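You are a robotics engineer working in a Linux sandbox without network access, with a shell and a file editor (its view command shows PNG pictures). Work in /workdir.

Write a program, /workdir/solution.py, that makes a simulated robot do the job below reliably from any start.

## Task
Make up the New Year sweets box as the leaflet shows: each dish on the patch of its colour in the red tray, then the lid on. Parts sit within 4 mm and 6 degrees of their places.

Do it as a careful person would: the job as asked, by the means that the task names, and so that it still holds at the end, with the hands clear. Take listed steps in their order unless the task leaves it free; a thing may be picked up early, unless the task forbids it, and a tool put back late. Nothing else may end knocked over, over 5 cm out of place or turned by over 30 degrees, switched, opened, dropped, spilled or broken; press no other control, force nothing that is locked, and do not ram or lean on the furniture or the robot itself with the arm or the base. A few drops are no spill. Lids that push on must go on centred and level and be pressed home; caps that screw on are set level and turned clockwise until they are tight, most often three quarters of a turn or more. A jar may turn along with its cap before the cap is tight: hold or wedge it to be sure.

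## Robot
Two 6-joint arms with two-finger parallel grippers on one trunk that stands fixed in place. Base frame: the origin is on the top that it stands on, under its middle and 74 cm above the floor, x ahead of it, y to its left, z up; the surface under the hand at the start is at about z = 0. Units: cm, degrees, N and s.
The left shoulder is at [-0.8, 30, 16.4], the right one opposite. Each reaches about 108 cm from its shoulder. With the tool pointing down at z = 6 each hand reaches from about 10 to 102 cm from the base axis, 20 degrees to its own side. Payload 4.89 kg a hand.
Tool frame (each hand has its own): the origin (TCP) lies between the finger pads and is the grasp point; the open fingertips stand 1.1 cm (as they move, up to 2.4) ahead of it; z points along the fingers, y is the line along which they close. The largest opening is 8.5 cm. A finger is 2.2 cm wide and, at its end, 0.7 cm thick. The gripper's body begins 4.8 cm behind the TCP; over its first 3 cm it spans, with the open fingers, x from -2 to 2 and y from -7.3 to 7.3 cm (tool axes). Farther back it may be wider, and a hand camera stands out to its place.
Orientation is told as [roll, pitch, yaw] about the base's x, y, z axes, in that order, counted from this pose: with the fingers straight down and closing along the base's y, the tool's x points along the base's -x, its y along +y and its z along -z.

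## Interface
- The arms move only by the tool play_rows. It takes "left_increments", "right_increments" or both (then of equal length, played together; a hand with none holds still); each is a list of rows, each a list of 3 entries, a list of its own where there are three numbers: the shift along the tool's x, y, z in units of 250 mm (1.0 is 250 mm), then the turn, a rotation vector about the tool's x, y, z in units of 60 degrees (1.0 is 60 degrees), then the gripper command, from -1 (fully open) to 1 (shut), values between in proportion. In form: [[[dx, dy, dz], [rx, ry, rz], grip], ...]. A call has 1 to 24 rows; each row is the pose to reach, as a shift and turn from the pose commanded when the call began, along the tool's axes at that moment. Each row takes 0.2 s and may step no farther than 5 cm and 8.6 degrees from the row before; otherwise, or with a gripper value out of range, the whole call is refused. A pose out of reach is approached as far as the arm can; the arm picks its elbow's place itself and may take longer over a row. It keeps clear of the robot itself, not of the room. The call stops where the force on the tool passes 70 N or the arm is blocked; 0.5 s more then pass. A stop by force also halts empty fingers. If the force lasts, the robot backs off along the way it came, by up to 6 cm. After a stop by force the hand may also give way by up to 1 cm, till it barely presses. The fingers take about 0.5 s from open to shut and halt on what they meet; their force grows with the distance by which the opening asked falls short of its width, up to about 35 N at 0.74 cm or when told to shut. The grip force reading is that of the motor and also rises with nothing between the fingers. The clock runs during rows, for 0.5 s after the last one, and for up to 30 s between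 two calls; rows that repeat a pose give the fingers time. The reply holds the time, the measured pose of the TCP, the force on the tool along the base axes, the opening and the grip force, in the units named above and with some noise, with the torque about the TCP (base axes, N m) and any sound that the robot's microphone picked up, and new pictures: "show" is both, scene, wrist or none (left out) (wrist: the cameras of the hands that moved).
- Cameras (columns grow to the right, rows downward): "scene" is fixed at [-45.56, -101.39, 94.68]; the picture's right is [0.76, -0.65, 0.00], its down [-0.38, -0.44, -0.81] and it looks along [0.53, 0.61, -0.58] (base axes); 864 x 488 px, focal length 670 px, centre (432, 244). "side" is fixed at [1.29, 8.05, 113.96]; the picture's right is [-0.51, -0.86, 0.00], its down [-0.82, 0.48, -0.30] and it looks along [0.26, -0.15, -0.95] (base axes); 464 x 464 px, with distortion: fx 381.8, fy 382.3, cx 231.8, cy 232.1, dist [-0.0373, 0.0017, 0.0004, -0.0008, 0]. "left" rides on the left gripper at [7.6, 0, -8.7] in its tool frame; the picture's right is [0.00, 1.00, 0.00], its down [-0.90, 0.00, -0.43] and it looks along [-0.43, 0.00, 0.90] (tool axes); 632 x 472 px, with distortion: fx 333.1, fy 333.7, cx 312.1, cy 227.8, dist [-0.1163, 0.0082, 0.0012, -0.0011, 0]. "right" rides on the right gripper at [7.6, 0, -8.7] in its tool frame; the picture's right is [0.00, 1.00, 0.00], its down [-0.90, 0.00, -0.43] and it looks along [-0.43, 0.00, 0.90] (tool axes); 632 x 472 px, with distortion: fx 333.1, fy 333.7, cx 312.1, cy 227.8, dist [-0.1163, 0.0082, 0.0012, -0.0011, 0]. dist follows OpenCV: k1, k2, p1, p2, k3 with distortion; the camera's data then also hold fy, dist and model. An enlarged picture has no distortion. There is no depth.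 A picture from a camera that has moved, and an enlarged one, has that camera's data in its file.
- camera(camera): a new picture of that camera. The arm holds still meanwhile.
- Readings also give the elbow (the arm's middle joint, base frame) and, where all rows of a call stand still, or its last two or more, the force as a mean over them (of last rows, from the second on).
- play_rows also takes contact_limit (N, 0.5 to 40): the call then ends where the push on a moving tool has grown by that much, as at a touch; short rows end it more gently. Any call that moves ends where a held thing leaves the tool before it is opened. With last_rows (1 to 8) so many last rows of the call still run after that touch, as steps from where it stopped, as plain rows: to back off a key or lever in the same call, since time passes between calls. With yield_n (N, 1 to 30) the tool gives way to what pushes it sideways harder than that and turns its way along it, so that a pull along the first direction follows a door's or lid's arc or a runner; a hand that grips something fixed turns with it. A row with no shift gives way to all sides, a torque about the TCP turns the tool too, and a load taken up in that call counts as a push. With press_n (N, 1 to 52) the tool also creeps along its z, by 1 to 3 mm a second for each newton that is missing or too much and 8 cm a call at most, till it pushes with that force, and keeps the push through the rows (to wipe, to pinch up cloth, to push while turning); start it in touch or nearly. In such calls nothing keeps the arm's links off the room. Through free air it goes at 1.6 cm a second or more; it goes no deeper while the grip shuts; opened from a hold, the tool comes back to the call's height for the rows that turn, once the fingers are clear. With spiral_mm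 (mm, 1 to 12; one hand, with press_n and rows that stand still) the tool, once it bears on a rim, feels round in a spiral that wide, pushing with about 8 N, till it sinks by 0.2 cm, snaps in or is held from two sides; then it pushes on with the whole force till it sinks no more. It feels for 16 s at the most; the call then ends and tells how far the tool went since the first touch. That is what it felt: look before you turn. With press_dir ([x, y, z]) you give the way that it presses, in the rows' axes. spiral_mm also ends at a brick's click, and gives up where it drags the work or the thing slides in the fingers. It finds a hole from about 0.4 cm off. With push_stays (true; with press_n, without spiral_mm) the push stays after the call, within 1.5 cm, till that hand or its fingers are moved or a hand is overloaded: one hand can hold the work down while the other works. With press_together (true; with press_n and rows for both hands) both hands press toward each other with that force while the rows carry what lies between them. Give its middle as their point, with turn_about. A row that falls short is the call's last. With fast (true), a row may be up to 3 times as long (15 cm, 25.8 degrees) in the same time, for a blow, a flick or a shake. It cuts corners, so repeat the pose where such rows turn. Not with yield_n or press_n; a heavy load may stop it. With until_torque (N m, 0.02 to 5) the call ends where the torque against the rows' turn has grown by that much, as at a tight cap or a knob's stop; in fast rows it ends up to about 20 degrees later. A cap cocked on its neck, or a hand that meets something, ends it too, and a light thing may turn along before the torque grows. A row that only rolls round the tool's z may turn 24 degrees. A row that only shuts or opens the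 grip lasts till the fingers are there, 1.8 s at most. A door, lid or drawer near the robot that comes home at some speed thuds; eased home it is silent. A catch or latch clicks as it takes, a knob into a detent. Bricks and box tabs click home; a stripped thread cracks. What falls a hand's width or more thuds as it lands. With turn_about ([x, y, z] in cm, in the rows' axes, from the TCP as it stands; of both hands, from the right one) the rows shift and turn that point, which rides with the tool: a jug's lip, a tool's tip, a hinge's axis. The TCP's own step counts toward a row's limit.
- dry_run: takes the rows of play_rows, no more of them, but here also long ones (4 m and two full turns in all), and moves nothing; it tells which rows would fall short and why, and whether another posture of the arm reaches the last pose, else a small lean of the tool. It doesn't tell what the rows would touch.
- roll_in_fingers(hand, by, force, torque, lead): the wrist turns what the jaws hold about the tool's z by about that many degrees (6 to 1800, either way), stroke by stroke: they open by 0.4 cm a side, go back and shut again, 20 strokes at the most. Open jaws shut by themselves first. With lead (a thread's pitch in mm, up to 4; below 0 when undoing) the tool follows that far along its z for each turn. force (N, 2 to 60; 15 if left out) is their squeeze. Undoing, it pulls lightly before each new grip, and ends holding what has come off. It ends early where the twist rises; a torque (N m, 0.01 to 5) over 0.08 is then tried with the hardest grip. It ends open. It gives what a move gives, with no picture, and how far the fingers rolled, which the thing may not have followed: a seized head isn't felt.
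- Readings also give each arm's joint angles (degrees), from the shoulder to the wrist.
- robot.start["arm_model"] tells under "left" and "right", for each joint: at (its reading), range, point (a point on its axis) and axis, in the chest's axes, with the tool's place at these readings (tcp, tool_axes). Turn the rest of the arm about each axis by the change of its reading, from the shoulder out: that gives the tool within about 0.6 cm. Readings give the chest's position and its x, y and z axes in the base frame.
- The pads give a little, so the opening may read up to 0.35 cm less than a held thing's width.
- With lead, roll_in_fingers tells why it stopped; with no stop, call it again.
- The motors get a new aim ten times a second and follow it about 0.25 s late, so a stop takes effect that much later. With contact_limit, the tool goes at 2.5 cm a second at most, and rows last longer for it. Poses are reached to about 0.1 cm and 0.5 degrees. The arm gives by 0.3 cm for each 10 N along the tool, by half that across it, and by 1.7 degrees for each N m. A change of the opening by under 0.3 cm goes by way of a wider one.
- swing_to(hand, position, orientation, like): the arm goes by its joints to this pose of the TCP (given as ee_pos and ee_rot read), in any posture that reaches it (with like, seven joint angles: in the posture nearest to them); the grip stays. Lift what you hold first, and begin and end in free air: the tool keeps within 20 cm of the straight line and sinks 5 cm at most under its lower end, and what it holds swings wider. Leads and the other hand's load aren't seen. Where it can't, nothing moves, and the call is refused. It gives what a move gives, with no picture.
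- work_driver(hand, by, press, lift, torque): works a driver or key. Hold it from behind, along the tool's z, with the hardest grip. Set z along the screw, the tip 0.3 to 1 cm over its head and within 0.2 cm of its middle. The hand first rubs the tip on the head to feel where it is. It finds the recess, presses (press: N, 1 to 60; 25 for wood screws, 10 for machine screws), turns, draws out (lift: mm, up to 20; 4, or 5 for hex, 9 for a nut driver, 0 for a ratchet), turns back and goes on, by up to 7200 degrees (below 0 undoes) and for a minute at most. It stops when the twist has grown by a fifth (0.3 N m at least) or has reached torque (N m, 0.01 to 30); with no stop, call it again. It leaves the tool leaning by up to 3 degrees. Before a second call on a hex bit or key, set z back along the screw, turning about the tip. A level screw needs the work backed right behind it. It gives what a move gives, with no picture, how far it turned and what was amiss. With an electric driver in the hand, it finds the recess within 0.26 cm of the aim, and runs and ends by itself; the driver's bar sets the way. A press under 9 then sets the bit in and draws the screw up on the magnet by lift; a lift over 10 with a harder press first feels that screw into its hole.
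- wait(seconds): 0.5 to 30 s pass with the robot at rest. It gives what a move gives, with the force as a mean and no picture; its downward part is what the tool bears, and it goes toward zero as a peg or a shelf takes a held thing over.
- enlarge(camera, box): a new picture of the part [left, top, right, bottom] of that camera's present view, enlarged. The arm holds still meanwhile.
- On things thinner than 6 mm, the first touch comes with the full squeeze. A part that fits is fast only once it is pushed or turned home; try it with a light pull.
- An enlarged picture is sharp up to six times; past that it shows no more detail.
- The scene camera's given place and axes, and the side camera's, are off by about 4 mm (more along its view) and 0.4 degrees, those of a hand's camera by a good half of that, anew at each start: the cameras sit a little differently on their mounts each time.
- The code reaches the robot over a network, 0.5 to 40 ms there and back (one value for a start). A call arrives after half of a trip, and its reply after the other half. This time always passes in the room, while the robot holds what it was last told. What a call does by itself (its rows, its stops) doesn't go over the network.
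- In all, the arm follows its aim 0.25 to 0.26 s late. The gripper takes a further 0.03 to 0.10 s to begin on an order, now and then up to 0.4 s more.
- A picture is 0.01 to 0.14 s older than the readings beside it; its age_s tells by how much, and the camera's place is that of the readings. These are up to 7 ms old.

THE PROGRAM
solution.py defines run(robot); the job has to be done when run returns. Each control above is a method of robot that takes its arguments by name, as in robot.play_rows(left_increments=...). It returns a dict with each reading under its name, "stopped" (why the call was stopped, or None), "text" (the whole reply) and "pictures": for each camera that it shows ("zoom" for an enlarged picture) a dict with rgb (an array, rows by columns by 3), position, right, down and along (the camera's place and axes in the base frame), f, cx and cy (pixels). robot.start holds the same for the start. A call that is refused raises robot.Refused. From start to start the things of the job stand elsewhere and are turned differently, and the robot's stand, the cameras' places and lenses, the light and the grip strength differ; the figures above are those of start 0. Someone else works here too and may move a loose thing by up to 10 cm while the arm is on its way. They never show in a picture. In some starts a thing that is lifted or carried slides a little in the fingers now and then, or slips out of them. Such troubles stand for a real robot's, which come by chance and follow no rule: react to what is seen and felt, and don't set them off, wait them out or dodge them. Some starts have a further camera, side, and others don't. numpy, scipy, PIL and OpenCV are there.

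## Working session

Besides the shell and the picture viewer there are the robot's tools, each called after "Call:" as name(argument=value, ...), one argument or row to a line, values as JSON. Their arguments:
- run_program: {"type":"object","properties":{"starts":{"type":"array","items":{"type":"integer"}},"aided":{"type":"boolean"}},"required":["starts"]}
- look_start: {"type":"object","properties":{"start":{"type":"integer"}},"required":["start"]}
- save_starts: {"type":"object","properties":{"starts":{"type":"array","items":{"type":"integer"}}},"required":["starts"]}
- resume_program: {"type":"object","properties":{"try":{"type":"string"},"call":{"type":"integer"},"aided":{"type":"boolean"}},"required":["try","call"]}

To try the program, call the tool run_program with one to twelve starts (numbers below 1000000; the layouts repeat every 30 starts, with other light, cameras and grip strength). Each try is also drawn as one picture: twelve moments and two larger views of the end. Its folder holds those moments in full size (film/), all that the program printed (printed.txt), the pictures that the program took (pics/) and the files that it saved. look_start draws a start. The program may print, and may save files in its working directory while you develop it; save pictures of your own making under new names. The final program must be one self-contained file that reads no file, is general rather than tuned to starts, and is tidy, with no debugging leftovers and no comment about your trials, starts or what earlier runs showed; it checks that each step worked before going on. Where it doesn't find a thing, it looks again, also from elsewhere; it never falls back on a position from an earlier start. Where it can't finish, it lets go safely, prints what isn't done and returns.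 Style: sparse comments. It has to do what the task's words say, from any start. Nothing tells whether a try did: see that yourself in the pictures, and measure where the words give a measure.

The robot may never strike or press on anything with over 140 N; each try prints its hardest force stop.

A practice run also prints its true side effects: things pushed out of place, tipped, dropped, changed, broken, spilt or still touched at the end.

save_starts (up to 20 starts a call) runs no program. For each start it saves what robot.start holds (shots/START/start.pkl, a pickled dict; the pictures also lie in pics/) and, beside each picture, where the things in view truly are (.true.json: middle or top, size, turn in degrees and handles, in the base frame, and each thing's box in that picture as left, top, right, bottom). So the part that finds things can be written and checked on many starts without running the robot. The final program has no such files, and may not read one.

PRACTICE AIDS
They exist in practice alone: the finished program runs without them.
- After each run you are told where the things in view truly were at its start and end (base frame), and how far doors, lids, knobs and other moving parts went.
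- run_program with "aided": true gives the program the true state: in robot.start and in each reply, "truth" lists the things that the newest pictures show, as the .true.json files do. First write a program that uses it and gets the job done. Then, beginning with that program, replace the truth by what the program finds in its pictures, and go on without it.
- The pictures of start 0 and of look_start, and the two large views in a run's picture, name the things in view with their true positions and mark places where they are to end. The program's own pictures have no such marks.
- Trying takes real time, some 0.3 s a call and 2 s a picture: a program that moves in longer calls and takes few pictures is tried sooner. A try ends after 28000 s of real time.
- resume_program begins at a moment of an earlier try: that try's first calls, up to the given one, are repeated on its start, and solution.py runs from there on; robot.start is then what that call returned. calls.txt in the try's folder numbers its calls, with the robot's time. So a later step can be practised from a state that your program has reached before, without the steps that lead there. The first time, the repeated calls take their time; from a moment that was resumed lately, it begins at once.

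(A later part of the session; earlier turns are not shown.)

```bash
cd /workdir && cat src/3_motion.py
```

```text
# ---------------------------------------------------------------- clearance

UPPER_ARM, FOREARM, SIDE_OFFSET, WRIST_LINK, WRIST_TO_TCP = 42.5, 39.2, 13.4, 10.0, 24.2
RADII = dict.fromkeys(PETALS, 4.3) | {"centre": CENTRE_R, "lid": LID_R, "tray": TRAY_R - 1}
WAYPOINTS = np.array([(x, y) for x in range(14, 47, 8) for y in range(-48, 49, 8)])


def hand_balls(gap):
    """Balls (x, y, z, radius) that cover the hand and its camera, in the tool frame."""
    y, tip = gap / 2, tip_reach(gap)
    finger = np.array([(-0.6, y + 0.35, tip - 0.45, 0.5), (0.6, y + 0.35, tip - 0.45, 0.5),
                       (0, y + 0.5, tip - 2.1, 1.15), (0, y + 1.0, tip - 4.0, 1.5),
                       (0, 3.3 + gap / 4, -5.8, 2.0)])
    body = [(0, 0, -7.5, 3.2), (0, 0, -11, 4), (0, 0, -15, 4), (0, 0, -19.5, 4.3),
            (7.6, 0, -9.6, 2.4), (5, 0, -13, 2)]
    return np.vstack([finger, finger * [1, -1, 1, 1], body])


def part_balls(name, pose):
    heights = (0.3, 2.0, 3.5)
    points = np.vstack([outline(name, z, step=1.5, inward=0.3)[0] for z in heights])
    return np.c_[apply(pose, points), np.full(len(points), 0.3)]


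def to_mast(points):
    """Distance to the camera mast that stands on the base frame's origin."""
    x, y, z = np.moveaxis(points, -1, 0)
    plate = to_solid(np.abs(x + 1.7) - 9.5, np.abs(y) - 3.0, np.abs(z - 9.5) - 1.7)
    foot = to_solid(np.hypot(x, y) - 4.8, z - 8.0)
    pole = to_segment(points, np.array([0, 0, 10.0]), np.array([-20, 0, 90.0])) - 4.5
    return np.minimum.reduce([plate, foot, pole]) - 0.5


class Links:
    """Where an arm's links are, elbow up, for a stack of tool poses."""

    def __init__(self, arm, poses):
        shoulder, axis = arm.shoulder, poses[:, :3, 2]
        self.wrist = poses[:, :3, 3] - WRIST_TO_TCP * axis
        v = self.wrist - shoulder
        radius = np.maximum(np.hypot(v[:, 0], v[:, 1]), SIDE_OFFSET)
        heading = np.arctan2(v[:, 1], v[:, 0]) + arm.side * np.arcsin(SIDE_OFFSET / radius)
        ahead = np.stack([np.cos(heading), np.sin(heading), 0 * heading], 1)
        inward = arm.side * np.cross(ahead, [0, 0, 1])
        link = arm.side * np.cross(inward, axis)
        link /= np.linalg.norm(link, axis=1, keepdims=True)
        v = v - WRIST_LINK * link
        along = (v * ahead).sum(1)
        self.span = np.hypot(along, v[:, 2])
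        bend = (UPPER_ARM ** 2 + self.span ** 2 - FOREARM ** 2) / (2 * UPPER_ARM * self.span)
        rise = (np.arctan2(v[:, 2], along) + np.arccos(np.clip(bend, -1, 1)))[:, None]
        elbow = shoulder + UPPER_ARM * (np.cos(rise) * ahead + np.sin(rise) * [0, 0, 1])
        knee = self.wrist - WRIST_LINK * link
        self.forearm = elbow, knee - SIDE_OFFSET * inward
        self.housing = shoulder + 0 * inward, shoulder + 15.8 * inward
        self.upper_arm = shoulder + 13.8 * inward, elbow + 13.8 * inward
        joints = [self.wrist, knee, knee - 7 * inward, self.forearm[1], elbow, elbow + 7 * inward,
                  self.upper_arm[1]]
        tubes = [a + t * (b - a) for a, b in (self.forearm, self.upper_arm) for t in np.arange(1, 6) / 6]
        self.balls = np.stack(joints + tubes, 1)
        self.radii = np.r_[np.full(len(joints), 5.8), np.full(len(tubes), 5.0)]
        self.heading = np.degrees(heading)
        front = -poses[:, :3, 0]
        self.spin = np.degrees(np.arctan2((np.cross(front, link) * axis).sum(1), (front * link).sum(1)))


def exposure(places, things, radius):
    """For the way between each two places: a cost for how long a load hangs over other things."""
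    ways = places[:, None, None] + (places - places[:, None])[:, :, None] * np.linspace(0, 1, 24)[:, None]
    over = sum((np.linalg.norm(ways - pose[:2, 3], axis=-1) < RADII[name] + radius) * (2 if name == "tray" else 5)
               for name, pose in things.items() if name in RADII)
    return np.mean(over, axis=-1) * cdist(places, places)


def cheapest(costs):
    """The nodes on the cheapest way from node 0 to node 1, if there is one."""
    remaining = np.where(np.arange(len(costs)) == 1, 0, np.inf)
    for _ in range(6):
        remaining = np.minimum(remaining, (costs + remaining).min(1))
    way = [0] if np.isfinite(remaining[0]) else []
    while way and way[-1] != 1:
        way.append((costs[way[-1]] + remaining).argmin())
    return way


# ---------------------------------------------------------------- arms

class Arm:
    def __init__(self, robot, readings, name):
        self.robot, self.readings, self.name = robot, readings, name
        self.side = 1 if name == "left" else -1
        first_joint = robot.start["arm_model"][name]["point"][0]
        self.shoulder = np.add(readings["chest position"], first_joint)
        self.rest = shift(36, 27 * self.side, 58) @ DOWN
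        self.opening = FULL_GAP
        self.mount = np.zeros(6)
        self.other = None
        self.holds = None
        self.held_at = None

    @property
    def pose(self):
        position, angles = self.readings[self.name + "_ee_pos"], self.readings[self.name + "_ee_rot"]
        return shift(*position) @ turn("xyz", angles) @ DOWN

    @property
    def gap(self):
        return self.readings[self.name + "_finger_gap"]

    @property
    def load(self):
        """The pose of what the hand holds."""
        return self.pose @ self.held_at

    def tool_for(self, load):
        return load @ np.linalg.inv(self.held_at)

    def extent(self):
        """How far ahead and to the left the room is known to be free, as the arm is there."""
        joints = np.vstack([Links(self, self.pose[None]).balls[0], self.shoulder + [0, 3, 0]])
        return joints[:, :2].max(0) + 5.2

    def look(self):
        picture = self.robot.camera(camera=self.name)["pictures"][self.name]
        return View(self.name, picture, self.pose, self.gap, self.mount)

    def rows(self, poses):
        back = np.linalg.inv(self.pose)
        grip = 1 - 2 * self.opening / FULL_GAP
        rows, last = [], np.zeros(3)
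        for step in back @ np.array(poses):
            short = Rotation.from_matrix(step[:3, :3]).as_rotvec(degrees=True)
            last = short * (1 - 360 / np.linalg.norm(short)) if np.linalg.norm(short - last) > 180 else short
            rows.append([(step[:3, 3] / 25).tolist(), (last / 60).tolist(), grip])
        return {self.name + "_increments": rows}

    def play(self, poses, **options):
        """Runs the poses; tells why the call stopped, if it did."""
        reply = self.robot.play_rows(**self.rows(poses), **options)
        self.readings.update(reply)
        if self.holds and self.gap < 1.5:
            raise Failed(f"the {self.holds} part has slipped from the fingers")
        return reply["stopped"]

    def grip(self, opening):
        if abs(opening - self.opening) > 0.01:
            self.opening = opening
            self.play([self.pose] * 2)

    def between(self, start, goal, fractions):
        """Poses on the straight way, turning the way that the last joint allows."""
        fractions = np.asarray(fractions, float)
        ends = np.array([start, goal])
        axes = np.cross([0, 0, -1], ends[:, :3, 2])
        sines = np.maximum(np.linalg.norm(axes, axis=1, keepdims=True), 1e-9)
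        leans = axes / sines * np.arcsin(np.minimum(sines, 1))
        upright = Rotation.from_rotvec(-leans).as_matrix() @ ends[:, :3, :3]
        yaws = np.degrees(np.arctan2(-upright[:, 1, 0], -upright[:, 0, 0]))
        links = Links(self, ends)
        rough = links.heading + links.spin
        yaws = rough + wrap(yaws - rough)

        def mix(pair):
            return pair[0] + np.multiply.outer(fractions, pair[1] - pair[0])

        rotations = Rotation.from_rotvec(mix(leans)) * Rotation.from_euler("z", mix(yaws), degrees=True)
        poses = np.tile(np.eye(4), (len(fractions), 1, 1))
        poses[:, :3, :3] = rotations.as_matrix() @ DOWN[:3, :3]
        poses[:, :3, 3] = mix(ends[:, :3, 3])
        return poses

    def effort(self, start, goal):
        """Length of a leg, in rows at a calm pace."""
        poses = self.between(start, goal, np.linspace(0, 1, 4))
        angle = sum(apart(a, b)[1] for a, b in zip(poses, poses[1:]))
        return max(apart(start, goal)[0] / 2.8, angle / 5.0)

    def sample(self, stops, density):
        legs = [self.between(a, b, np.linspace(0, 1, 2 + int(density * self.effort(a, b)))[1:])
                for a, b in zip(stops, stops[1:])]
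        return np.concatenate(legs)

    def glide(self, goal, least=3, **options):
        """Goes straight to the goal, easing in and out; tells why it stopped, if it did."""
        start = self.pose
        effort = self.effort(start, goal)
        calls = int(effort / 23) + 1
        t = np.linspace(0, 1, max(least, int(effort / calls) + 1) + 1)[1:]
        for call in range(calls):
            poses = self.between(start, goal, (call + t * t * (3 - 2 * t)) / calls)
            stopped = self.play(poses, **options)
            if stopped:
                return stopped
            if apart(self.pose, poses[-1])[0] > 0.8:
                return "out of reach"
        return None

    def move(self, goal, least=3, **options):
        stopped = self.glide(goal, least, **options)
        if stopped:
            raise Failed(f"the {self.name} arm stopped: {stopped}")

    def settle(self, goal, within):
        """Goes to the goal and corrects what is left over."""
        self.move(goal)
        for _ in range(2):
            if apart(self.pose, goal)[0] > within:
                self.move(shift(*(goal - self.pose)[:3, 3]) @ self.pose)

    def feel(self, goal, limit):
        """Goes slowly to the goal; tells whether something was touched on the way."""
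        start = self.pose
        count = int(np.clip(apart(start, goal)[0] / 0.3, 3, 24))
        return bool(self.play(self.between(start, goal, np.linspace(0, 1, count + 1)[1:]), contact_limit=limit))

    def press(self, force, step=(0, 0, 0)):
        """Presses downward and, if a step is given, slides on by it."""
        start = self.pose
        t = np.r_[0, 0, 0, np.linspace(0, 1, int(np.clip(np.linalg.norm(step) * 2, 2, 20))), 1]
        poses = [shift(*np.multiply(step, k * k * (3 - 2 * k))) @ start for k in t]
        self.play(poses, press_n=force, press_dir=(-start[2, :3]).tolist())

    def spiral(self):
        """Presses lightly and feels round for a way down; tells whether the hand sank."""
        start = self.pose
        self.play([start] * 4, press_n=6, spiral_mm=4)
        return self.pose[2, 3] < start[2, 3] - 0.2

    def reaches(self, stops):
        poses = self.sample([self.pose] + list(stops), 0.2)
        if len(poses) > 24:
            poses = poses[np.linspace(0, len(poses) - 1, 24).round().astype(int)]
        try:
            return "fall short" not in self.robot.dry_run(**self.rows(poses))["text"]
        except self.robot.Refused:
            return False

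    def clearance(self, poses, things, gap=None, load=None, other=None):
        """Room to spare at each pose, towards the things, the robot and the joints' ends."""
        poses = np.asarray(poses)
        links = Links(self, poses)
        hand = hand_balls(self.gap if gap is None else gap)
        balls = hand if load is None else np.vstack([hand, load])
        points = np.einsum("nij,kj->nki", poses[:, :3, :3], balls[:, :3]) + poses[:, None, :3, 3]
        own = [to_segment(points, self.shoulder * [1, 1, 0], self.shoulder + [0, 0, 2]) - 7.6,
               to_segment(points, *(end[:, None] for end in links.housing)) - 6.4,
               to_segment(points, *(end[:, None] for end in links.upper_arm)) - 6.4]
        own = np.min(own, axis=0) - balls[:, 3] - np.where(np.arange(len(balls)) < len(hand), 2.4, 0.3)
        table = points[:, :len(hand), 2] - hand[:, 3]

        points = np.concatenate([points, links.balls], 1)
        radii = np.r_[balls[:, 3], links.radii]
        other = (self.other.rest if other is None else other)[None]
        parked = Links(self.other, other)
        column = self.other.shoulder[None] * [1, 1, 0], self.other.shoulder[None] + [0, 0, 2]
        hanging = parked.wrist, other[:, :3, 3]
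        room = [to_mast(points)] + [to_thing(name, pose, points) for name, pose in things.items()]
        room += [to_segment(points, a[0], b[0]) - 9.0
                 for a, b in (column, parked.housing, parked.upper_arm, parked.forearm, hanging)]
        room = np.min(room, axis=0) - radii
        joints = [(links.span - 15.8) * 0.7, 80.5 - links.span, (171 - np.abs(links.spin)) / 4]
        return np.min([own.min(1), table.min(1), room.min(1)] + joints, axis=0)

    def routes(self, goal, things, level, load=None):
        """Clear ways to the goal that keep at the level or above, and a load off other things."""
        def room(poses):
            return self.clearance(poses, things, load=load, other=self.other.pose)

        ends = np.array([self.pose, goal])
        if room(ends)[1] < -0.3:
            return
        places = np.vstack([ends[:, :2, 3], WAYPOINTS])
        turns = self.between(*ends, [0, 1, 0.5])
        heights = level + np.array([0, 4, 12, 24])
        grid = np.array([(p, t, z) for p in range(len(places)) for t in range(3) for z in range(4)
                         if z != 1 or p < 2])
        place, turned, height = np.vstack([(0, 0, 0), (1, 1, 0), grid]).T
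        nodes = turns[turned]
        nodes[2:, :3, 3] = np.c_[places[place], heights[height]][2:]
        spare = room(nodes)
        keep = (spare > 0.15) | (np.arange(len(nodes)) < 2)
        nodes, spare, place, turned = nodes[keep], spare[keep], place[keep], turned[keep]

        points, angles = nodes[:, :3, 3], np.array([0, 0.3, 0.15])[turned] * apart(*ends)[1]
        costs = cdist(*[np.c_[points, angles]] * 2) + 8 + 3 * np.maximum(0, 1.5 - spare)
        if load is not None:
            offsets = apply(turns, [self.held_at[:3, 3]])[:, 0, :2] - turns[:, :2, 3]
            costs += 2 * (points[:, 2] - level).clip(0)
            costs += exposure(places + offsets.mean(0), things, RADII[self.holds])[np.ix_(place, place)]
        for k in (0, 1):
            if points[k, 2] < level - 0.3:
                aside = (place != k) | (turned != k)
                costs[k, aside] = costs[aside, k] = np.inf

        for _ in range(150):
            way = cheapest(costs)
            if not way:
                return
            legs = list(zip(way, way[1:]))
            for a, b in legs:
                poses = self.sample(nodes[[a, b]], 1.5)
                far = cdist(poses[:, :3, 3], points[:2]).min(1) > 7
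                need = min(0.6, spare[a] - 0.15, spare[b] - 0.15)
                if (room(poses) < np.where(far, max(need, 0.0), need)).any():
                    costs[a, b] = np.inf
            if np.isfinite(costs[way[:-1], way[1:]]).all():
                yield [nodes[b] for a, b in legs if max(apart(nodes[a], nodes[b])) > 0.05]
                costs[max(legs, key=lambda leg: costs[leg])] = np.inf

    def travel(self, goal, things, level=12.0, then=()):
        """Goes to the goal if it and the poses after it are in reach; tells whether it went."""
        load = part_balls(self.holds, self.held_at) if self.holds else None
        for stops in itertools.islice(self.routes(goal, things, level, load), 3):
            if self.reaches((stops or [goal]) + list(then)):
                for stop in stops:
                    self.move(stop)
                return True
        return False
```

```bash
cd /workdir && cat src/2_vision.py
```

```text
# ---------------------------------------------------------------- pictures

# Each colour is a stretch in the plane (log R/G, log G/B), with a tolerance.
COLOURS = {
    "green": ((-0.22, 0.35), (-0.8, 0.95), 0.17),
    "blue": ((-0.17, -0.12), (-0.9, -0.45), 0.13),
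    "purple": ((0.2, -0.3), (0.55, -0.8), 0.14),
    "pink": ((0.28, -0.03), (0.55, 0.0), 0.1),
    "yellow": ((0.12, 0.75), (0.25, 2.4), 0.13),
    "gold": ((0.15, 0.68), (0.4, 1.8), 0.13),
    "red": ((0.75, 0.1), (2.0, 0.3), 0.2),
    "wood": ((0.15, 0.25), (0.25, 0.42), 0.06),
    "white": ((-0.03, 0.03), (0.03, 0.12), 0.05),
}
BORDER = 70


def chroma(rgb):
    logs = np.log(rgb + 8.0)
    return logs[..., :2] - logs[..., 1:]


def likeness(hue, colour):
    (x, y), (far_x, far_y), tolerance = COLOURS[colour]
    dx, dy, u, v = far_x - x, far_y - y, hue[..., 0] - x, hue[..., 1] - y
    t = np.clip((u * dx + v * dy) / (dx * dx + dy * dy), 0, 1)
    return np.exp(-np.minimum(((u - t * dx) ** 2 + (v - t * dy) ** 2) / (2 * tolerance ** 2), 12))


def finger_hulls(gap):
    """Convex shapes, in the tool frame, that cover what the hand hides from its camera."""
    y, tip = gap / 2, tip_reach(gap)
    pad = np.array([(1.1, y + 0.15, tip - 0.3), (1.1, y + 0.75, tip - 0.3), (1.0, y + 1.4, tip - 1.3),
                    (1.1, y + 1.4, tip - 3.8), (1.1, y + 0.15, tip - 3.8)])
    link = np.array([(1.3, y + 0.2, tip - 3.9), (1.3, y + 1.8, tip - 3.8), (1.4, 5 + y, -5.3),
                     (1.9, 7.0, -7.0), (1.9, 0.45 * y, -6.5)])
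    body = np.array([(2.5, -2.5, -5.9), (2.5, 2.5, -5.9), (2.5, 2.5, -7.5), (2.5, -2.5, -7.5)])
    return pad, link, pad * [1, -1, 1], link * [1, -1, 1], body


class View:
    """A hand camera's picture without its distortion and its colour cast."""

    def __init__(self, hand, picture, tool, gap, mount):
        self.hand = hand
        self.given = shift(*picture["position"])
        self.given[:3, :3] = np.transpose([picture[axis] for axis in ("right", "down", "along")])
        self.camera = self.given @ twist(mount)
        lens = np.array([[picture["f"], 0, picture["cx"]],
                         [0, picture.get("fy", picture["f"]), picture["cy"]], [0, 0, 1]])
        plain = lens + [[0, 0, BORDER], [0, 0, BORDER], [0, 0, 0]]
        self.focal, self.centre = np.diag(plain)[:2], plain[:2, 2]
        rgb = picture["rgb"].astype(np.float32)
        size = rgb.shape[1] + 2 * BORDER, rgb.shape[0] + 2 * BORDER
        maps = cv2.initUndistortRectifyMap(lens, np.array(picture.get("dist", [0.0] * 5)), None,
                                           plain, size, cv2.CV_32FC1)
        clear = cv2.remap(np.ones(rgb.shape[:2], np.uint8), *maps, cv2.INTER_NEAREST)
        for hull in finger_hulls(gap):
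            cv2.fillConvexPoly(clear, cv2.convexHull(self.project(apply(tool, hull)).astype(np.int32)), 0)
        self.clear = cv2.erode(clear, np.ones((5, 5), np.uint8)).astype(np.float32)

        red, blue = np.moveaxis(chroma(rgb[::3, ::3]), -1, 0)
        wood = (red > 0.08) & (red < 0.4) & (blue > 0.15) & (blue < 0.6)
        if wood.mean() > 0.05:
            rgb *= np.exp(np.float32([0.2 - np.median(red[wood]), 0, np.median(blue[wood]) - 0.33]))
        self.rgb = np.maximum(cv2.remap(rgb, *maps, cv2.INTER_CUBIC, borderMode=cv2.BORDER_REPLICATE), 0)
        self.hue = chroma(cv2.GaussianBlur(self.rgb, (0, 0), 0.8))
        self.likenesses = {}

    @property
    def eye(self):
        return self.camera[:3, 3]

    def project(self, points, camera=None):
        camera = self.camera if camera is None else camera
        seen = (points - camera[:3, 3]) @ camera[:3, :3]
        return seen[..., :2] / np.maximum(seen[..., 2:], 0.5) * self.focal + self.centre

    def on_level(self, pixels, z):
        """Where the rays through the pixels meet the level z."""
        rays = (np.asarray(pixels, float) - self.centre) / self.focal @ self.camera[:3, :2].T + self.camera[:3, 2]
        return self.eye + rays * (z - self.eye[2]) / np.minimum(rays[..., 2:], -0.05)

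    def scale(self, point):
        """Pixels to a cm there."""
        return self.focal[0] / max(1.0, (point - self.eye) @ self.camera[:3, 2])

    def like(self, colour, blur=0.0):
        """How much each pixel, or its surroundings, has the colour."""
        key = colour, round(blur)
        if key not in self.likenesses:
            if key[1]:
                self.likenesses[key] = np.sqrt(cv2.GaussianBlur(self.like(colour) ** 2, (0, 0), key[1]))
            elif colour == "any":
                self.likenesses[key] = np.max([self.like(name) for name in PETALS], axis=0)
            else:
                self.likenesses[key] = likeness(self.hue, colour) * self.clear
        return self.likenesses[key]


def sample(image, pixels):
    """The image's values at an array of pixels."""
    flat = pixels.reshape(len(pixels), -1, 2).astype(np.float32)
    values = cv2.remap(image, flat, None, cv2.INTER_LINEAR)
    return values.reshape(pixels.shape[:-1] + image.shape[2:])


# ---------------------------------------------------------------- what things look like

def colour_of(name):
    return {"centre": "gold", "lid": "red", "tray": "red"}.get(name, name)


@functools.cache
def patch(name, inward=0.0):
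    """Points and outward normals round a coloured patch, in the tray's frame."""
    points, normals = sector(4.13 + inward, 7.92 - inward, 1.0 + inward, FLOOR_Z, 0.8, trim=0.45)
    cell = turn("z", CELLS[name])
    return apply(cell, points), apply(cell, normals)


def card_border(side):
    """Points just outside (1) or inside (-1) the lower edges of the leaflet's face."""
    points = []
    for d in side * np.array([0.5, 1.2, 3.0]):
        up = max(0, -d)
        points += [(CARD_SLOPE * up - max(0, d), y, up) for y in np.linspace(-19, 19, 14)]
        points += [(CARD_SLOPE * z, k * (CARD_W / 2 + d), z) for z in (1, 3, 5, 7, 9) for k in (-1, 1)]
    return np.array(points)


def facing(points, normals, eye):
    return ((eye[..., None, :] - points) * normals).sum(-1) > 0


def lowered(points, normals, eye, drop):
    """The points of a top edge, those on the eye's side moved down the wall."""
    return points - facing(points, normals, eye)[..., None] * [0, 0, drop]


def blotches(name, eyes):
    """(colour, weight, points): where a thing shows a colour, and where it does not."""
    colour = colour_of(name)
    if name == "tray":
        rims = {key: apply(cell_of(key), outline(key, DISH_H, 1.5, RIM_W / 2)[0]) for key in PETALS}
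        return [(key, 0.14, points) for key in PETALS for points in (patch(key, 0.6)[0], rims[key])] + [
            (colour, 0.3, circle(9.6, 1.2, 30)[0]), (colour, -0.3, circle(11.3, 1.2, 30)[0])]
    if name == "leaflet":
        return [("wood", 0.5, card_border(1)), ("wood", -0.5, card_border(-1)), ("white", 0.2, card_border(-1))]
    if name == "lid":
        disc = circle(1.7, DISC_Z, 16)
        return [(colour, 0.3, circle(0.5, KNOB_Z, 6)[0]),
                (colour, 0.4, lowered(*circle(1.1, KNOB_Z, 16), eyes, 1.6)),
                (colour, -0.7, lowered(*circle(1.8, KNOB_Z, 16), eyes, KNOB_Z - DISC_Z)),
                ("gold", 0.3, disc[0] * np.where(facing(*disc, eyes)[..., None], 1, [-1, -1, 1]))]
    rim, normals = outline(name, DISH_H, 0.9, RIM_W / 2)
    outside = colour, -0.5, lowered(rim + 0.8 * normals, normals, eyes, DISH_H)
    inside = outline(name, DISH_H - 0.5, 0.9, 1.3)[0]
    if name == "centre":
        return [(colour, 0.55, rim), (colour, 0.45, np.vstack([inside, inside * [0.5, 0.5, 1]])), outside]
    return [(colour, 0.75, rim), (colour, 0.25, lowered(rim, normals, eyes, 2.2)), outside, ("any", -0.7, inside)]


def edges(name, eye):
    """(points, normals, colour, width): the borders of colours, and narrow bands of some width."""
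    def side(points, normals, near):
        keep = facing(points, normals, eye) == near
        return points[keep], normals[keep]

    if name == "tray":
        out = circle(1, 0, 60)[1]
        profile = np.array([(10.27, 0.05), (10.27, 0.55), (9.25, WALL_Z)])
        r, z = profile[np.argmax(profile @ [np.ones(60), (TRAY_R - out @ eye) / eye[2]], axis=0)].T
        spokes = circle(1, 0, 10)[1][1::2].repeat(7, axis=0)
        dividers = spokes * np.tile(np.linspace(4, 8, 7), 5)[:, None] + [0, 0, 1.3]
        return [(*patch(key), key, 0) for key in PETALS] + [
            (*circle(1.96, FLOOR_Z, 12), "gold", 0), (out * r[:, None] + np.outer(z, [0, 0, 1]), out, "red", 0),
            (*circle(3.15, 1.4, 18), None, 0.14), (dividers, np.cross([0, 0, 1], spokes), None, 0.14)]
    if name == "lid":
        return [(*side(*circle(KNOB_R, KNOB_Z - 0.12, 16), False), "red", 0),
                (*side(*circle(DISC_R, DISC_Z - 0.08, 24), True), "gold", 0),
                (*circle(LID_R - 0.13, LID_H - 0.18, 40), None, 0.22)]
    rim = outline(name, DISH_H, 0.8, RIM_W / 2, trim=0.5)
    foot = side(*outline(name, 0.2, 0.8, trim=0.5), True)
    return [(*rim, colour_of(name), RIM_W)] + [(*foot, None, 0)] * (name in PETALS)


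# ---------------------------------------------------------------- fitting

def colour_scores(name, view, poses, blur):
    eyes = np.einsum("nji,nj->ni", poses[:, :3, :3], view.eye - poses[:, :3, 3])
    blur = blur * view.scale(np.median(poses[:, :3, 3], axis=0))
    return sum(weight * sample(view.like(colour, blur), view.project(apply(poses, points))).mean(1)
               for colour, weight, points in blotches(name, eyes))


def pivot_of(name):
    return shift(z={"leaflet": 0, "tray": FLOOR_Z, "lid": DISC_Z + 1}.get(name, DISH_H))


def search(name, views, start, spread, count=150):
    """The pose near a start whose colours fit the picture best, by ever finer random trials."""
    random, pivot = np.random.default_rng(0), pivot_of(name)
    poses = start[None]
    for k, blur in enumerate((0.4, 0.3, 0.2, 0.2, 0.1)):
        steps = pivot @ twist(random.uniform(-1, 1, (count, 6)) * spread * 0.6 ** k) @ np.linalg.inv(pivot)
        poses = np.concatenate([poses, poses[np.arange(count) % len(poses)] @ steps])
        scores = sum(colour_scores(name, view, poses, blur) for view in views)
        poses = poses[np.argsort(-scores)[:count // 30]]
    return poses[0]


def with_tray_at(pose, things):
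    """The things with the tray, and what stands in it, moved there."""
    old = things.get("tray", pose)
    inside = [name for name in ORDER if name in things and np.linalg.norm((things[name] - old)[:3, 3]) < 6.8
              and things[name][2, 3] < FLOOR_Z + 0.1]
    return things | {name: pose @ np.linalg.inv(old) @ things[name] for name in inside} | {"tray": pose}


def hidden(points, eye, things):
    """Which points have the tray or a dish between them and the eye."""
    rays = (eye - points) / (eye - points)[:, 2:]
    sights = points[:, None] + rays[:, None] * np.array([0.1, 0.6, 1.2, 2, 2.8, 3.6, 4.6, 6, 7.5, 9])[:, None]
    gaps = [to_thing(name, pose, sights).min(1) for name, pose in things.items()
            if name in PETALS + ("centre", "tray") and np.linalg.norm(pose[:3, 3] - points.mean(0)) < 22]
    return np.min(gaps + [np.ones(len(points))], axis=0) < 0.2


class Profiles:
    """For each short piece of a thing's edges: how far along its normal the picture has such an edge."""

    def __init__(self, name, view, pose, reach, things):
        eye = apply(np.linalg.inv(pose), view.eye)
        groups = [group for group in edges(name, eye) if len(group[0])]
        self.pixel = 1 / view.scale(apply(pose, groups[0][0].mean(0)))
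        step = self.pixel / 3
        self.offsets = np.arange(-int(reach / step), int(reach / step) + 1) * step
        self.peaks, self.clear = map(np.concatenate, zip(*(self.scan(view, pose, *group) for group in groups)))
        points, normals = (np.vstack([group[k] for group in groups]) for k in (0, 1))
        across = np.cross(np.cross([0, 0, 1], normals), points - eye)
        self.across = across / (across * normals).sum(1, keepdims=True) @ pose[:3, :3].T
        self.points = apply(pose, points)
        things = with_tray_at(pose, things) if name == "tray" else things
        self.clear &= ~hidden(self.points, view.eye, {key: at for key, at in things.items() if key != name})
        self.peaks *= self.clear[:, None]
        self.telling = np.concatenate([np.full(len(group[0]), any(group[2:])) for group in groups])

    def scan(self, view, pose, points, normals, colour, width):
        step = self.offsets[1] - self.offsets[0]
        half = max(4, int(round(width / 2 / step))) if width else 0
        pad = half + 9
        offsets = np.arange(-pad, len(self.offsets) + pad) * step + self.offsets[0]
        along = np.cross([0, 0, 1], normals)[:, None] * np.linspace(-0.24, 0.24, 5)[:, None]
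        grid = (points[:, None] + offsets[:, None] * normals[:, None])[:, :, None] + along[:, None]
        pixels = view.project(apply(pose, grid))

        def at(values, k):
            return values[:, pad + k:pad + k + len(self.offsets)]

        def contrast(k):
            change = np.linalg.norm(at(rgb, k + 3) - at(rgb, k - 3), axis=-1)
            return change / (change + 0.25)

        rgb = sample(view.rgb, pixels).mean(2)
        rgb /= rgb.mean((1, 2), keepdims=True) + 10
        clear = sample(view.clear, pixels).min(2) > 0.9
        like = sample(view.like(colour), pixels).mean(2) if colour else np.ones(clear.shape)
        score = (contrast(-half) + contrast(half)) / 2
        peaks = score * (score >= cv2.dilate(score, np.ones((1, 7), np.uint8)))
        peaks *= at(like, 0 if width else -9) * at(clear, -pad) * at(clear, pad)
        peaks[:, [0, -1]] = 0
        return peaks, clear[:, [len(offsets) // 2 - pad, len(offsets) // 2 + pad]].all(1)

    def jacobian(self, frame):
        """How the offsets change with a twist of the thing in that frame."""
        moments = np.cross(self.points - frame[:3, 3], self.across)
        return np.c_[self.across @ frame[:3, :3], np.radians(moments @ frame[:3, :3])]

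    def match(self, expected, width):
        """The offsets of the edges near the expected ones, and how strong they are."""
        weights = self.peaks * np.exp(-0.5 * ((self.offsets - expected[:, None]) / width) ** 2)
        strength = weights.max(1)
        weights = weights ** 3
        return weights @ self.offsets / (weights.sum(1) + 1e-30), strength


def solve(scans, jacobians, sigmas, drift):
    """The change of the unknowns that lays the edges on those found; each strays by about its sigma."""
    change, stiffness = np.zeros(len(sigmas)), 1 / np.square(sigmas)
    for fraction in np.linspace(0, 1, 8):
        left, right = np.diag(stiffness), -stiffness * drift
        for scan, J in zip(scans, jacobians):
            width = (scan.offsets[-1] / 2) ** (1 - fraction) * (1.2 * scan.pixel) ** fraction
            found, strength = scan.match(J @ change, width)
            weighted = J.T * strength * 4 / width ** 2
            left, right = left + weighted @ J, right + weighted @ found
        change = np.linalg.solve(left, right)
    return change


def refine(name, view, pose, sigmas, things):
    """Fits the thing's edges; returns the pose and a merit, which is over 1 for a true match."""
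    drift, pivot = np.zeros(6), pivot_of(name)
    for reach in (0.6, 0.3, 0.2):
        scan = Profiles(name, view, pose, reach + 2 / view.scale(pose[:3, 3]), things)
        J = scan.jacobian(pose @ pivot)
        change = solve([scan], [J], np.maximum(sigmas, 1e-3), drift)
        pose, drift = pose @ pivot @ twist(change) @ np.linalg.inv(pivot), drift + change
    strength = scan.match(J @ change, scan.pixel + 0.03)[1]
    if scan.clear[scan.telling].mean() < (0.08 if name == "tray" else 0.6):
        return pose, 0.0
    colours = max(0.0, colour_scores(name, view, pose[None], 0.05)[0])
    strength = strength[scan.clear & scan.telling].mean()
    if name == "tray":
        return pose, min(strength / 0.27, colours / 0.36)
    return pose, colours ** 2 * strength / (0.14 if name == "centre" else 0.085)


def fit_mounts(views, tray):
    """How the hands' cameras sit and where the tray is, from several views of it, and how well all fits."""
    columns = {"left": slice(6, 12), "right": slice(12, 18)}
    sigmas = np.r_[2, 2, 0.002, 0.002, 0.002, 5, [0.25, 0.25, 0.25, 0.3, 0.3, 0.3] * 2]
    drift = np.zeros(len(sigmas))
    for reach in (1.0, 0.5, 0.3, 0.3):
        scans, jacobians = [], []
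        for view in views:
            view.camera = view.given @ twist(drift[columns[view.hand]])
            scan = Profiles("tray", view, tray, reach, {})
            J = np.zeros((len(scan.points), len(sigmas)))
            J[:, :6], J[:, columns[view.hand]] = scan.jacobian(tray), -scan.jacobian(view.camera)
            scans.append(scan)
            jacobians.append(J)
        change = solve(scans, jacobians, sigmas, drift)
        tray, drift = tray @ twist(change[:6]), drift + change
    strength = np.concatenate([scan.match(J @ change, scan.pixel + 0.03)[1][scan.clear]
                               for scan, J in zip(scans, jacobians)])
    return {hand: drift[part] for hand, part in columns.items()}, tray, strength.mean()


# ---------------------------------------------------------------- finding things

TABLE = np.stack(np.meshgrid(np.arange(-8, 70, 0.8), np.arange(-72, 72, 0.8), 0, indexing="ij"), -1)[:, :, 0]


def seeds(name, view):
    """The upright poses on the table at which the colours fit best."""
    colour, reach = {"tray": ("gold", 1), "lid": ("red", 1), "centre": ("gold", 2)}.get(name, (name, 7))
    above = sample(view.like(colour, 1.5), view.project(TABLE + pivot_of(name)[:3, 3]))
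    places = TABLE[cv2.blur(above, (reach + 1,) * 2) > (0.1 if name in PETALS else 0.4)]
    if not len(places):
        return []
    yaws = [0] if name in ("centre", "lid") else range(0, 360, 20)
    poses = np.concatenate([twist(np.c_[places, np.tile([0, 0, yaw], (len(places), 1))]) for yaw in yaws])
    scores = np.concatenate([colour_scores(name, view, part, 0.4)
                             for part in np.array_split(poses, len(poses) // 3000 + 1)])
    best, least = [], max(0.15, 0.6 * scores.max())
    while len(best) < 4 and scores.max() > least:
        best.append(poses[scores.argmax()])
        scores[np.linalg.norm(poses[:, :2, 3] - best[-1][:2, 3], axis=1) < 2.0] = 0
    return best


def upright(name, pose, things):
    """The pose set level on what is under it, table or tray, with its top kept in place."""
    x, y, _ = (pose @ pivot_of(name))[:3, 3]
    in_tray = name != "tray" and "tray" in things and np.hypot(*(things["tray"][:2, 3] - (x, y))) < TRAY_R - 1
    return shift(x, y, FLOOR_Z * in_tray) @ turn("z", yaw_of(pose))


def askew(name, pose, things):
    return tilt_of(pose) > 3.2 or abs(pose[2, 3] - upright(name, pose, things)[2, 3]) > 0.3


def propped(name, pose, things):
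    """Whether another thing is there to hold a part up so."""
    foot = apply(pose, outline(name, 0.0, 1.0)[0])
    gaps = [to_thing(key, at, foot).min() for key, at in things.items() if key != name]
    return foot[:, 2].min() > -0.8 and min(gaps, default=9) < 1.0


def askew_starts(name, view):
    """Rough poses at the thickest blobs of a part's colour, some way above the table."""
    above = sample(view.like(colour_of(name), 1.5), view.project(TABLE + pivot_of(name)[:3, 3] + [0, 0, 2]))
    blobs = cv2.GaussianBlur(above, (0, 0), 1.5 if name == "lid" else 3) - cv2.GaussianBlur(above, (0, 0), 7)
    tops = (blobs == cv2.dilate(blobs, np.ones((7, 7), np.uint8))) & (blobs > 0.03)
    places = TABLE[tops][np.argsort(-blobs[tops])[:3]]
    return [shift(x, y, 2) @ turn("z", yaw) for x, y, _ in places for yaw in range(0, 360, 60 if name in PETALS else 360)]


def find(name, view, things, closely=False):
    """A thing's pose, if it is to be seen; closely, also one that lies askew on another."""
    spin = name not in ROUND

    def fit_upright(start):
        pose = search(name, [view], upright(name, start, things), [1, 1, 0, 0, 0, 15 * spin])
        if colour_scores(name, view, pose[None], 0.1)[0] < 0.3:
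            return pose, 0.0
        return refine(name, view, pose, [1, 1, 0, 0, 0, 10 * spin], things)

    def fit_freely(start, reach=0.0, count=600):
        if reach:
            start = search(name, [view], start, reach * np.array([1, 1, 0.8, 14, 14, 12 * spin]), count)
        return refine(name, view, start, [1, 1, 0.6, 5, 5, 10 * spin], things)

    def best(fits):
        return max(fits, key=lambda fit: fit[1], default=(None, 0.0))

    known = [things[name]] if name in things else []
    pose, merit = best(map(fit_upright, known + seeds(name, view)))
    if closely:
        fits = [fit_freely(pose)] if merit else []
        fits += [fit_freely(T, 1.0) for T in known + [pose] * bool(merit) if propped(name, T, things)]
        if max(merit, best(fits)[1]) < 2:
            fits += [fit_freely(T, 3.0, 2400) for T in askew_starts(name, view)]
        free, free_merit = best(fit for fit in fits if propped(name, fit[0], things) or not askew(name, fit[0], things))
        if free_merit > max(0.6, 1.15 * merit) and askew(name, free, things):
            return free
        if free_merit > 1 > merit:
            pose, merit = fit_upright(free)
    return pose if merit > 1 else None


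def fit_held(name, view, guess, things):
    """The pose of a part in the fingers, which close along its x axis; None if it is not there."""
    spin = name in PETALS
    starts = guess, search(name, [view], guess, [0.2, 1.5, 1.2, 15, 2, 15 * spin], 600)
    fits = [refine(name, view, start, [0.08, 0.6, 0.5, 1.5, 0.6, 5 * spin], things) for start in starts]
    pose, merit = fits[1] if fits[1][1] > 1.25 * fits[0][1] else fits[0]
    return pose if merit > 0.3 else None


def find_leaflet(views):
    pose = search("leaflet", views, shift(48), [14, 26, 0, 0, 0, 14], 2400)
    return pose, sum(colour_scores("leaflet", view, pose[None], 0.2)[0] for view in views)


def table_corner(view):
    """How far ahead and to the left the table is seen to reach; walls may stand beyond."""
    grid = np.stack(np.meshgrid(np.arange(0, 90.0), np.arange(-60, 90.0), 0, indexing="ij"), -1)[:, :, 0]
    wood = (sample(view.like("wood", 2), view.project(grid)) > 0.4).astype(np.uint8)
    wood = cv2.morphologyEx(wood, cv2.MORPH_OPEN, np.ones((7, 7), np.uint8))
    return grid[wood > 0][:, :2].max(0, initial=-99)
```

```bash
cd /workdir && cat src/dev.py src/probe.py src/resume.py ev.sh mk.sh dv.py; cat fake.py; ls runs
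```

```text
import pickle as _pk, time as _tm, traceback as _tb
np.set_printoptions(precision=2,suppress=True,linewidth=200)
_TN={'purple':'purple petal dish','yellow':'yellow petal dish','pink':'pink petal dish','blue':'blue petal dish','green':'green petal dish','centre':'round centre dish','lid':'gift tray lid','tray':'round gift tray'}
def _err(n,P,truth):
    t=[t for t in truth or [] if t['name']==_TN[n]]
    if not t or P is None: return ''
    t=t[0]; c=P@[-0.085*(n in PETALS),0,{'lid':3.6,'tray':1.1}.get(n,1.9),1]
    return ' ERR %s yaw %.1f tilt %.1f/%s'%(c[:3]-t['centre'],wrap(yaw_of(P)-t['yaw']-90*(n=='tray'))*(n not in ROUND),tilt_of(P),t['tilt'])
_LOG=[]; _TAG=['']; _JOB=[None]; _TR=[None]
def _look(self):
    r=self.robot.camera(camera=self.name); p=r['pictures'][self.name]
    v=View(self.name,p,self.pose,self.gap,self.mount); v.truth=_TR[0]=r.get('truth')
    st=[f.name for f in _tb.extract_stack()[:-1] if f.name[0]!='_']
    q={k:x for k,x in p.items() if k!='rgb'}
    _LOG.append(dict(pic=q,png=cv2.imencode('.png',p['rgb'][:,:,::-1])[1],arm=self.name,pose=self.pose,gap=self.gap,mount=self.mount.copy(),truth=v.truth,stack=st[-4:],holds=self.holds,held_at=self.held_at,part=_TAG[0],things=dict(_JOB[0].things),done=list(_JOB[0].done),t=self.readings['time_s']))
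    print(f'  [{len(_LOG)-1}] t={self.readings["time_s"]:.0f} call {_N[0]} look',self.name,'/'.join(st[-3:]),np.round(self.pose[:3,3],1),'gap',self.gap)
    return v
Arm.look=_look
_note=Job.note
def _n(self,view,target=None,names=ORDER):
    ok=_note(self,view,target,names)
    if target and target!='tray':
        P=self.things.get(target) if ok else None
        if P is None: print('    target',target,'NOT SEEN')
        else: print('      saw',target,P[:3,3],'yaw %.1f tilt %.1f'%(yaw_of(P),tilt_of(P)),'ASKEW'*int(askew(target,P,self.things)),'off seat %.2f %.1f'%apart(P,self.seat(target,P)),_err(target,P,view.truth))
    return ok
Job.note=_n
_fh=fit_held; _G=[None]
def fit_held(n,v,g,th):
    P=_fh(n,v,g,th); _G[0]=g
    if P is None: print('    held',n,'NOT SEEN')
    return P
_mh=Job.measure_hold
def _m(self,arm):
    _mh(self,arm); n,P,g=arm.holds,arm.load,_G[0]
    S=self.seat(n,P); d=np.linalg.inv(S)@P; T=self.things['tray']
    print('      held',n,'change',(np.linalg.inv(g)@P)[:3,3],'%.1f'%apart(g,P)[1],'vs seat',d[:3,3],'yaw %.1f tilt %.1f'%(yaw_of(d),tilt_of(d)),'tray',T[:2,3],'%.1f'%yaw_of(T),_err(n,P,_TR[0]))
Job.measure_hold=_m
_ft=Job.follow_tray
def _f(self,view):
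    a=self.things.get('tray'); ok=_ft(self,view)
    if ok and a is not None and (apart(a,self.things['tray'])[0]>0.35 or apart(a,self.things['tray'])[1]>1.5) and self.arms[0].mount.any(): print('    TRAY moved by %.2f %.1f'%apart(a,self.things['tray']),_err('tray',self.things['tray'],view.truth))
    return ok
Job.follow_tray=_f
_play=Arm.play
def _p(self,poses,**o):
    s=None
    try: s=_play(self,poses,**o)
    finally:
        e=apart(self.pose,poses[-1]); tx=self.readings['text']
        snd=[l for l in tx.split('\n') if 'sound' in l.lower() or 'heard' in l.lower()]
        s0=self.readings['stopped']
        if s0 or e[0]>0.4 or snd or 'press_n' in o: print('    play' if not (s0 and 'contact_limit' in o) or snd else '      touch',self.name,'to',np.round(poses[-1][:3,3],2),'at',np.round(self.pose[:3,3],2),list(o),'F',self.readings[self.name+'_contact_force'],'M',self.readings[self.name+'_moment'],'gap',self.gap,(s0 or '')[:70],snd)
    return s
Arm.play=_p
_reach=Arm.reaches
def _r(self,stops):
    ok=_reach(self,stops)
    if not ok: print('    dry_run no',self.name,[np.round(s[:3,3],1).tolist() for s in stops])
    return ok
Arm.reaches=_r
_go=Job.go
def _g(self,arm,goal,*a,**k):
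    ok=_go(self,arm,goal,*a,**k)
    if not ok: print('    no way',arm.name,goal[:3,3],'yaw %.0f lean %.0f'%(yaw_of(goal@DOWN),tilt_of(goal)))
    return ok
Job.go=_g
def _wrap(n):
    f=getattr(Job,n)
    def _g(self,*a,**k):
        _JOB[0]=self
        if n=='advance': _TAG[0]=a[0]
        else: print(n,[getattr(x,'name',x) for x in a if not isinstance(x,(np.ndarray,list))],'t=%.0f'%self.arms[0].readings['time_s'])
        r=f(self,*a,**k)
        if n=='calibrate': print('   tray',self.things['tray'][:2,3],_err('tray',self.things['tray'],_TR[0]),'leaflet',self.things['leaflet'][:2,3],'corner',self.things['corner'][:2,3],[a.mount for a in self.arms])
        return r
    setattr(Job,n,_g)
for _k in ('survey','inspect','calibrate','slide','pick','place','put_down','recover','advance','review'): _wrap(_k)
_N=[0]
class _Count:
    def __init__(s,r): s._r=r; s.start=r.start; s.Refused=r.Refused
    def __getattr__(s,k):
        def f(**a):
            _N[0]+=1; return getattr(s._r,k)(**a)
        return f
_run=run
def run(robot):
    t0=_tm.time()
    try: _run(_Count(robot))
    finally:
        _pk.dump(_LOG,open('log.pkl','wb')); print('real %.0f s cpu %.0f s looks %d'%(_tm.time()-t0,_tm.process_time(),len(_LOG)))

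def _ins(j,a,n,seat):
    j.measure_hold(a)
    def rel(): d=np.linalg.inv(j.seat(n,a.load))@a.load; return np.r_[d[:3,3],yaw_of(d)]
    def at(x,y,z,yaw=0): return a.tool_for(j.seat(n,a.load)@shift(x,y,z)@turn('z',yaw))
    def down(x,y,yaw=0):
        a.move(at(x,y,2.6,yaw)); j.measure_hold(a); a.settle(at(x,y,2.1,yaw),0.05); r0=rel()
        t=a.feel(at(x,y,0.2,yaw),3.0); print('aim',x,y,yaw,'from',r0,'to',rel(),t); j.measure_hold(a); return t
    def up(): a.move(shift(z=2.6-rel()[2])@a.pose)
    for x,y,yaw in ((-0.15,0,0),(0.1,0,0),(0.2,0,0),(-0.3,0,0),(-0.45,0,0),(-0.1,0.25,0),(-0.1,-0.25,0),(-0.1,0,2.5),(-0.1,0,0)):
        down(x,y,yaw)
        if (x,y,yaw)!=(-0.1,0,0): up()
    for dx,dy in ((0.7,0),(-0.8,0),(0,0.9),(0,-0.9)):
        t=a.feel(at(dx,dy,0.25),4.0); print('side',dx,dy,rel(),t,a.readings[a.name+'_contact_force']); j.measure_hold(a)
    raise KeyboardInterrupt
Job.insert=_ins
_run2=run
def run(robot):
    try: _run2(robot)
    except KeyboardInterrupt: pass

def _resume(robot,folder,index):
    """job as it stood at that look of an earlier try"""
    L=_pk.load(open(f'/workdir/runs/{folder}/log.pkl','rb')); e=L[index]
    st=_pk.load(open('/workdir/shots/%d/start.pkl'%(int(folder.split('start')[1].split('_')[0])%30),'rb'))
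    robot=_Count(robot); robot.start={**st,**robot.start}
    j=Job(robot); _JOB[0]=j; j.things=dict(e['things']); j.done=set(e['done'])
    for a in j.arms:
        a.mount=[x for x in L if x['arm']==a.name][-1]['mount']; a.opening=a.gap
        if a.name==e['arm'] and e['holds']: a.holds,a.held_at,a.opening=e['holds'],e['held_at'],0.0
    return j,j.arms[e['arm']=='right']
def run(robot):
    try: probe(robot)
    finally: _pk.dump(_LOG,open('log.pkl','wb'))
#!/bin/bash
# events only; V=1 adds the measurements
if [ -n "$V" ]; then cut -c1-${2:-200} "$1"/printed.txt; else grep -v -e '^  \[' -e '^      ' "$1"/printed.txt | cut -c1-${2:-200}; fi
#!/bin/bash
cd /workdir; cat src/1_common.py src/2_vision.py src/3_motion.py src/4_job.py "$@" > solution.py; python3 -m py_compile solution.py
import pickle,glob,cv2,numpy as np
def log(d):
    L=pickle.load(open(glob.glob(f'runs/{d}*/log.pkl')[0],'rb'))
    for e in L: e['pic']['rgb']=cv2.imdecode(e['png'],1)[:,:,::-1].copy()
    return L
def mont(ims,nc,f='/tmp/m.png',sc=1):
    ims=[cv2.resize(i,None,fx=sc,fy=sc,interpolation=cv2.INTER_AREA) for i in ims]
    while len(ims)%nc: ims.append(ims[0]*0)
    cv2.imwrite(f,np.vstack([np.hstack(ims[i:i+nc]) for i in range(0,len(ims),nc)]))
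def show(L,idx,nc=4,f='/tmp/m.png',sc=0.75):
    mont([cv2.putText(L[i]['pic']['rgb'][:,:,::-1].copy(),str(i),(5,25),0,0.9,(255,255,255),2) for i in idx],nc,f,sc)
"""kinematic stand-in: checks the planning logic on the saved layouts"""
import sys,pickle,time
for f in ('1_common.py','3_motion.py','4_job.py'): exec(compile(open('src/'+f).read(),f,'exec'))
_s=open('src/stub_vision.py').read(); exec(_s[:_s.index('class View')])
_s=open('src/2_vision.py').read(); exec(_s[_s.index('def upright'):_s.index('def propped')]); exec(_s[_s.index('def pivot_of'):_s.index('def search')])
from lay2 import L
np.set_printoptions(precision=1,suppress=True,linewidth=200)
class View:
    def __init__(s,hand,pic,tool,gap,mount): s.hand=hand; s.tool=tool; s.eye=apply(tool,CAMERA_AT)
def find(name,v,things,closely=False):
    T=W.T[name]; p=apply(np.linalg.inv(v.tool),T[:3,3]+[0,0,3.8])-CAMERA_AT
    z=p@[-.43,0,.9]; u,w=p[1]/z*333,p@[-.9,0,-.43]/z*333
    return T.copy() if z>0 and abs(u)<290 and -210<w<(170 if abs(u)<110 else 60) else None
def fit_held(name,v,guess): return guess
def fit_mounts(views,tray): return {k:np.zeros(6) for k in ('left','right')},tray,1
def find_leaflet(views): return W.T['leaflet'],2
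def table_corner(v): return np.array([70,W.T['tray'][1,3]+59])
class World:
    class Refused(Exception): pass
    def __init__(s,k):
        s.start=pickle.load(open(f'shots/{k}/start.pkl','rb')); s.T={}; s.held={}; s.rd=dict(s.start); s.calls=0; s.t=0; s.exp=[0,0]; s.minroom=9
        for n in TRUE_NAME:
            T,_=true_pose(n,list(L[k].values())); s.T[n]=T if T is not None else shift(32,2 if k!=20 else -3) if k!=17 else shift(32,12)
    def camera(s,camera): return {'pictures':{camera:None}}
    def dry_run(s,**k): return {'text':''}
    def play_rows(s,**k):
        h='left' if 'left_increments' in k else 'right'; rows=k[h+'_increments']; s.calls+=1; s.t+=0.5+0.2*len(rows)
        P0=shift(*s.rd[h+'_ee_pos'])@turn('xyz',s.rd[h+'_ee_rot'])@DOWN; last=P0; stop=None
        assert len(rows)<=24
        for r in rows:
            P=P0@twist(np.r_[np.array(r[0])*25,np.array(r[1])*60]); d,a=apart(last,P)
            assert d<=5 and a<=8.6,(d,a)
            if h in s.held:
                n,H=s.held[h]; s.T[n]=P@H
                if np.linalg.norm((s.T[n]-s.T['tray'])[:2,3])>1 or n in PETALS:
                    for m in ORDER+('tray',):
                        if m!=n and to_thing(m,s.T[m],apply(at_height(s.T[n],0),outline(n,1.0,1.0,0.6)[0])).min()<0: s.exp[m=='tray']+=np.linalg.norm((P-last)[:2,3])
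                if 'contact_limit' in k or 'press_n' in k:
                    fl=0.6*(np.linalg.norm((s.T[n]-s.T['tray'])[:2,3])<9)
                    if s.T[n][2,3]<fl: P=shift(z=fl-s.T[n][2,3])@P; s.T[n]=P@H; stop='touch'
            elif s.rd[h+'_finger_gap']<0.1 and ('contact_limit' in k or 'press_n' in k):
                tip=apply(P,lowest_tip(P)); n=min(ORDER,key=lambda n:np.linalg.norm(s.T[n][:2,3]-tip[:2]))
                if tip[2]<3.8: P=shift(z=3.8-tip[2])@P; stop='touch'
                if 'press_n' in k: s.T[n]=shift(*(P-last)[:2,3]*0.75)@s.T[n]
            last=P
        gap=4.25*(1-rows[-1][2])
        if gap<0.1:
            for n in ORDER:
                if h not in s.held and s.rd[h+'_finger_gap']>1 and np.linalg.norm(apply(s.T[n],grips_of(n)[0][:3,3])-P[:3,3])<0.5: s.held[h]=n,np.linalg.inv(P)@s.T[n]
            if h in s.held: gap=width_of(s.held[h][0])
        elif h in s.held:
            n=s.held.pop(h)[0]; s.T[n]=upright(n,s.T[n],s.T)
        s.rd[h+'_ee_pos']=P[:3,3]; s.rd[h+'_ee_rot']=Rotation.from_matrix((P@DOWN)[:3,:3]).as_euler('xyz',degrees=True); s.rd[h+'_finger_gap']=gap
        return dict(s.rd,stopped=stop)
EV=[]
def wrapm(c,n,f):
    o=getattr(c,n)
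    def g(self,*a,**k):
        t=time.time(); r=o(self,*a,**k); f(self,a,k,r,time.time()-t); return r
    setattr(c,n,g)
wrapm(Job,'slide',lambda s,a,k,r,t:EV.append('S'))
wrapm(Job,'pick',lambda s,a,k,r,t:EV.append(' '+a[0][:2]+':'+r.name[0] if r else ' -'))
wrapm(Job,'go',lambda s,a,k,r,t:EV.append(('' if r else '!')+('g' if r and a[0].holds in PETALS and len(k.get('then',()))>1 else '')+(f'[{t:.0f}s]' if t>1.5 else '')))
wrapm(Job,'inspect',lambda s,a,k,r,t:EV.append('I'))
if __name__=='__main__':
  for k in (map(int,sys.argv[1:]) if sys.argv[1:] else range(30)):
    W=World(k); EV.clear(); t0=time.time(); print(k,end=' ')
    run(W); print('   ',''.join(EV),'| calls',W.calls,'t %.0f'%W.t,'over dishes %.0f tray %.0f'%tuple(W.exp),'cpu %.0f'%(time.time()-t0),flush=True)
002_start1
004_start3
005_start3
006_start3
007_start3
008_start3
009_start3
010_start8
011_start0
011_start8
012_start0
012_start8
013_start0
013_start1
013_start19
013_start26
013_start6
013_start8
014_start1
015_start6
015_start8
016_start6
016_start8
017_start8
018_start22
018_start8
```

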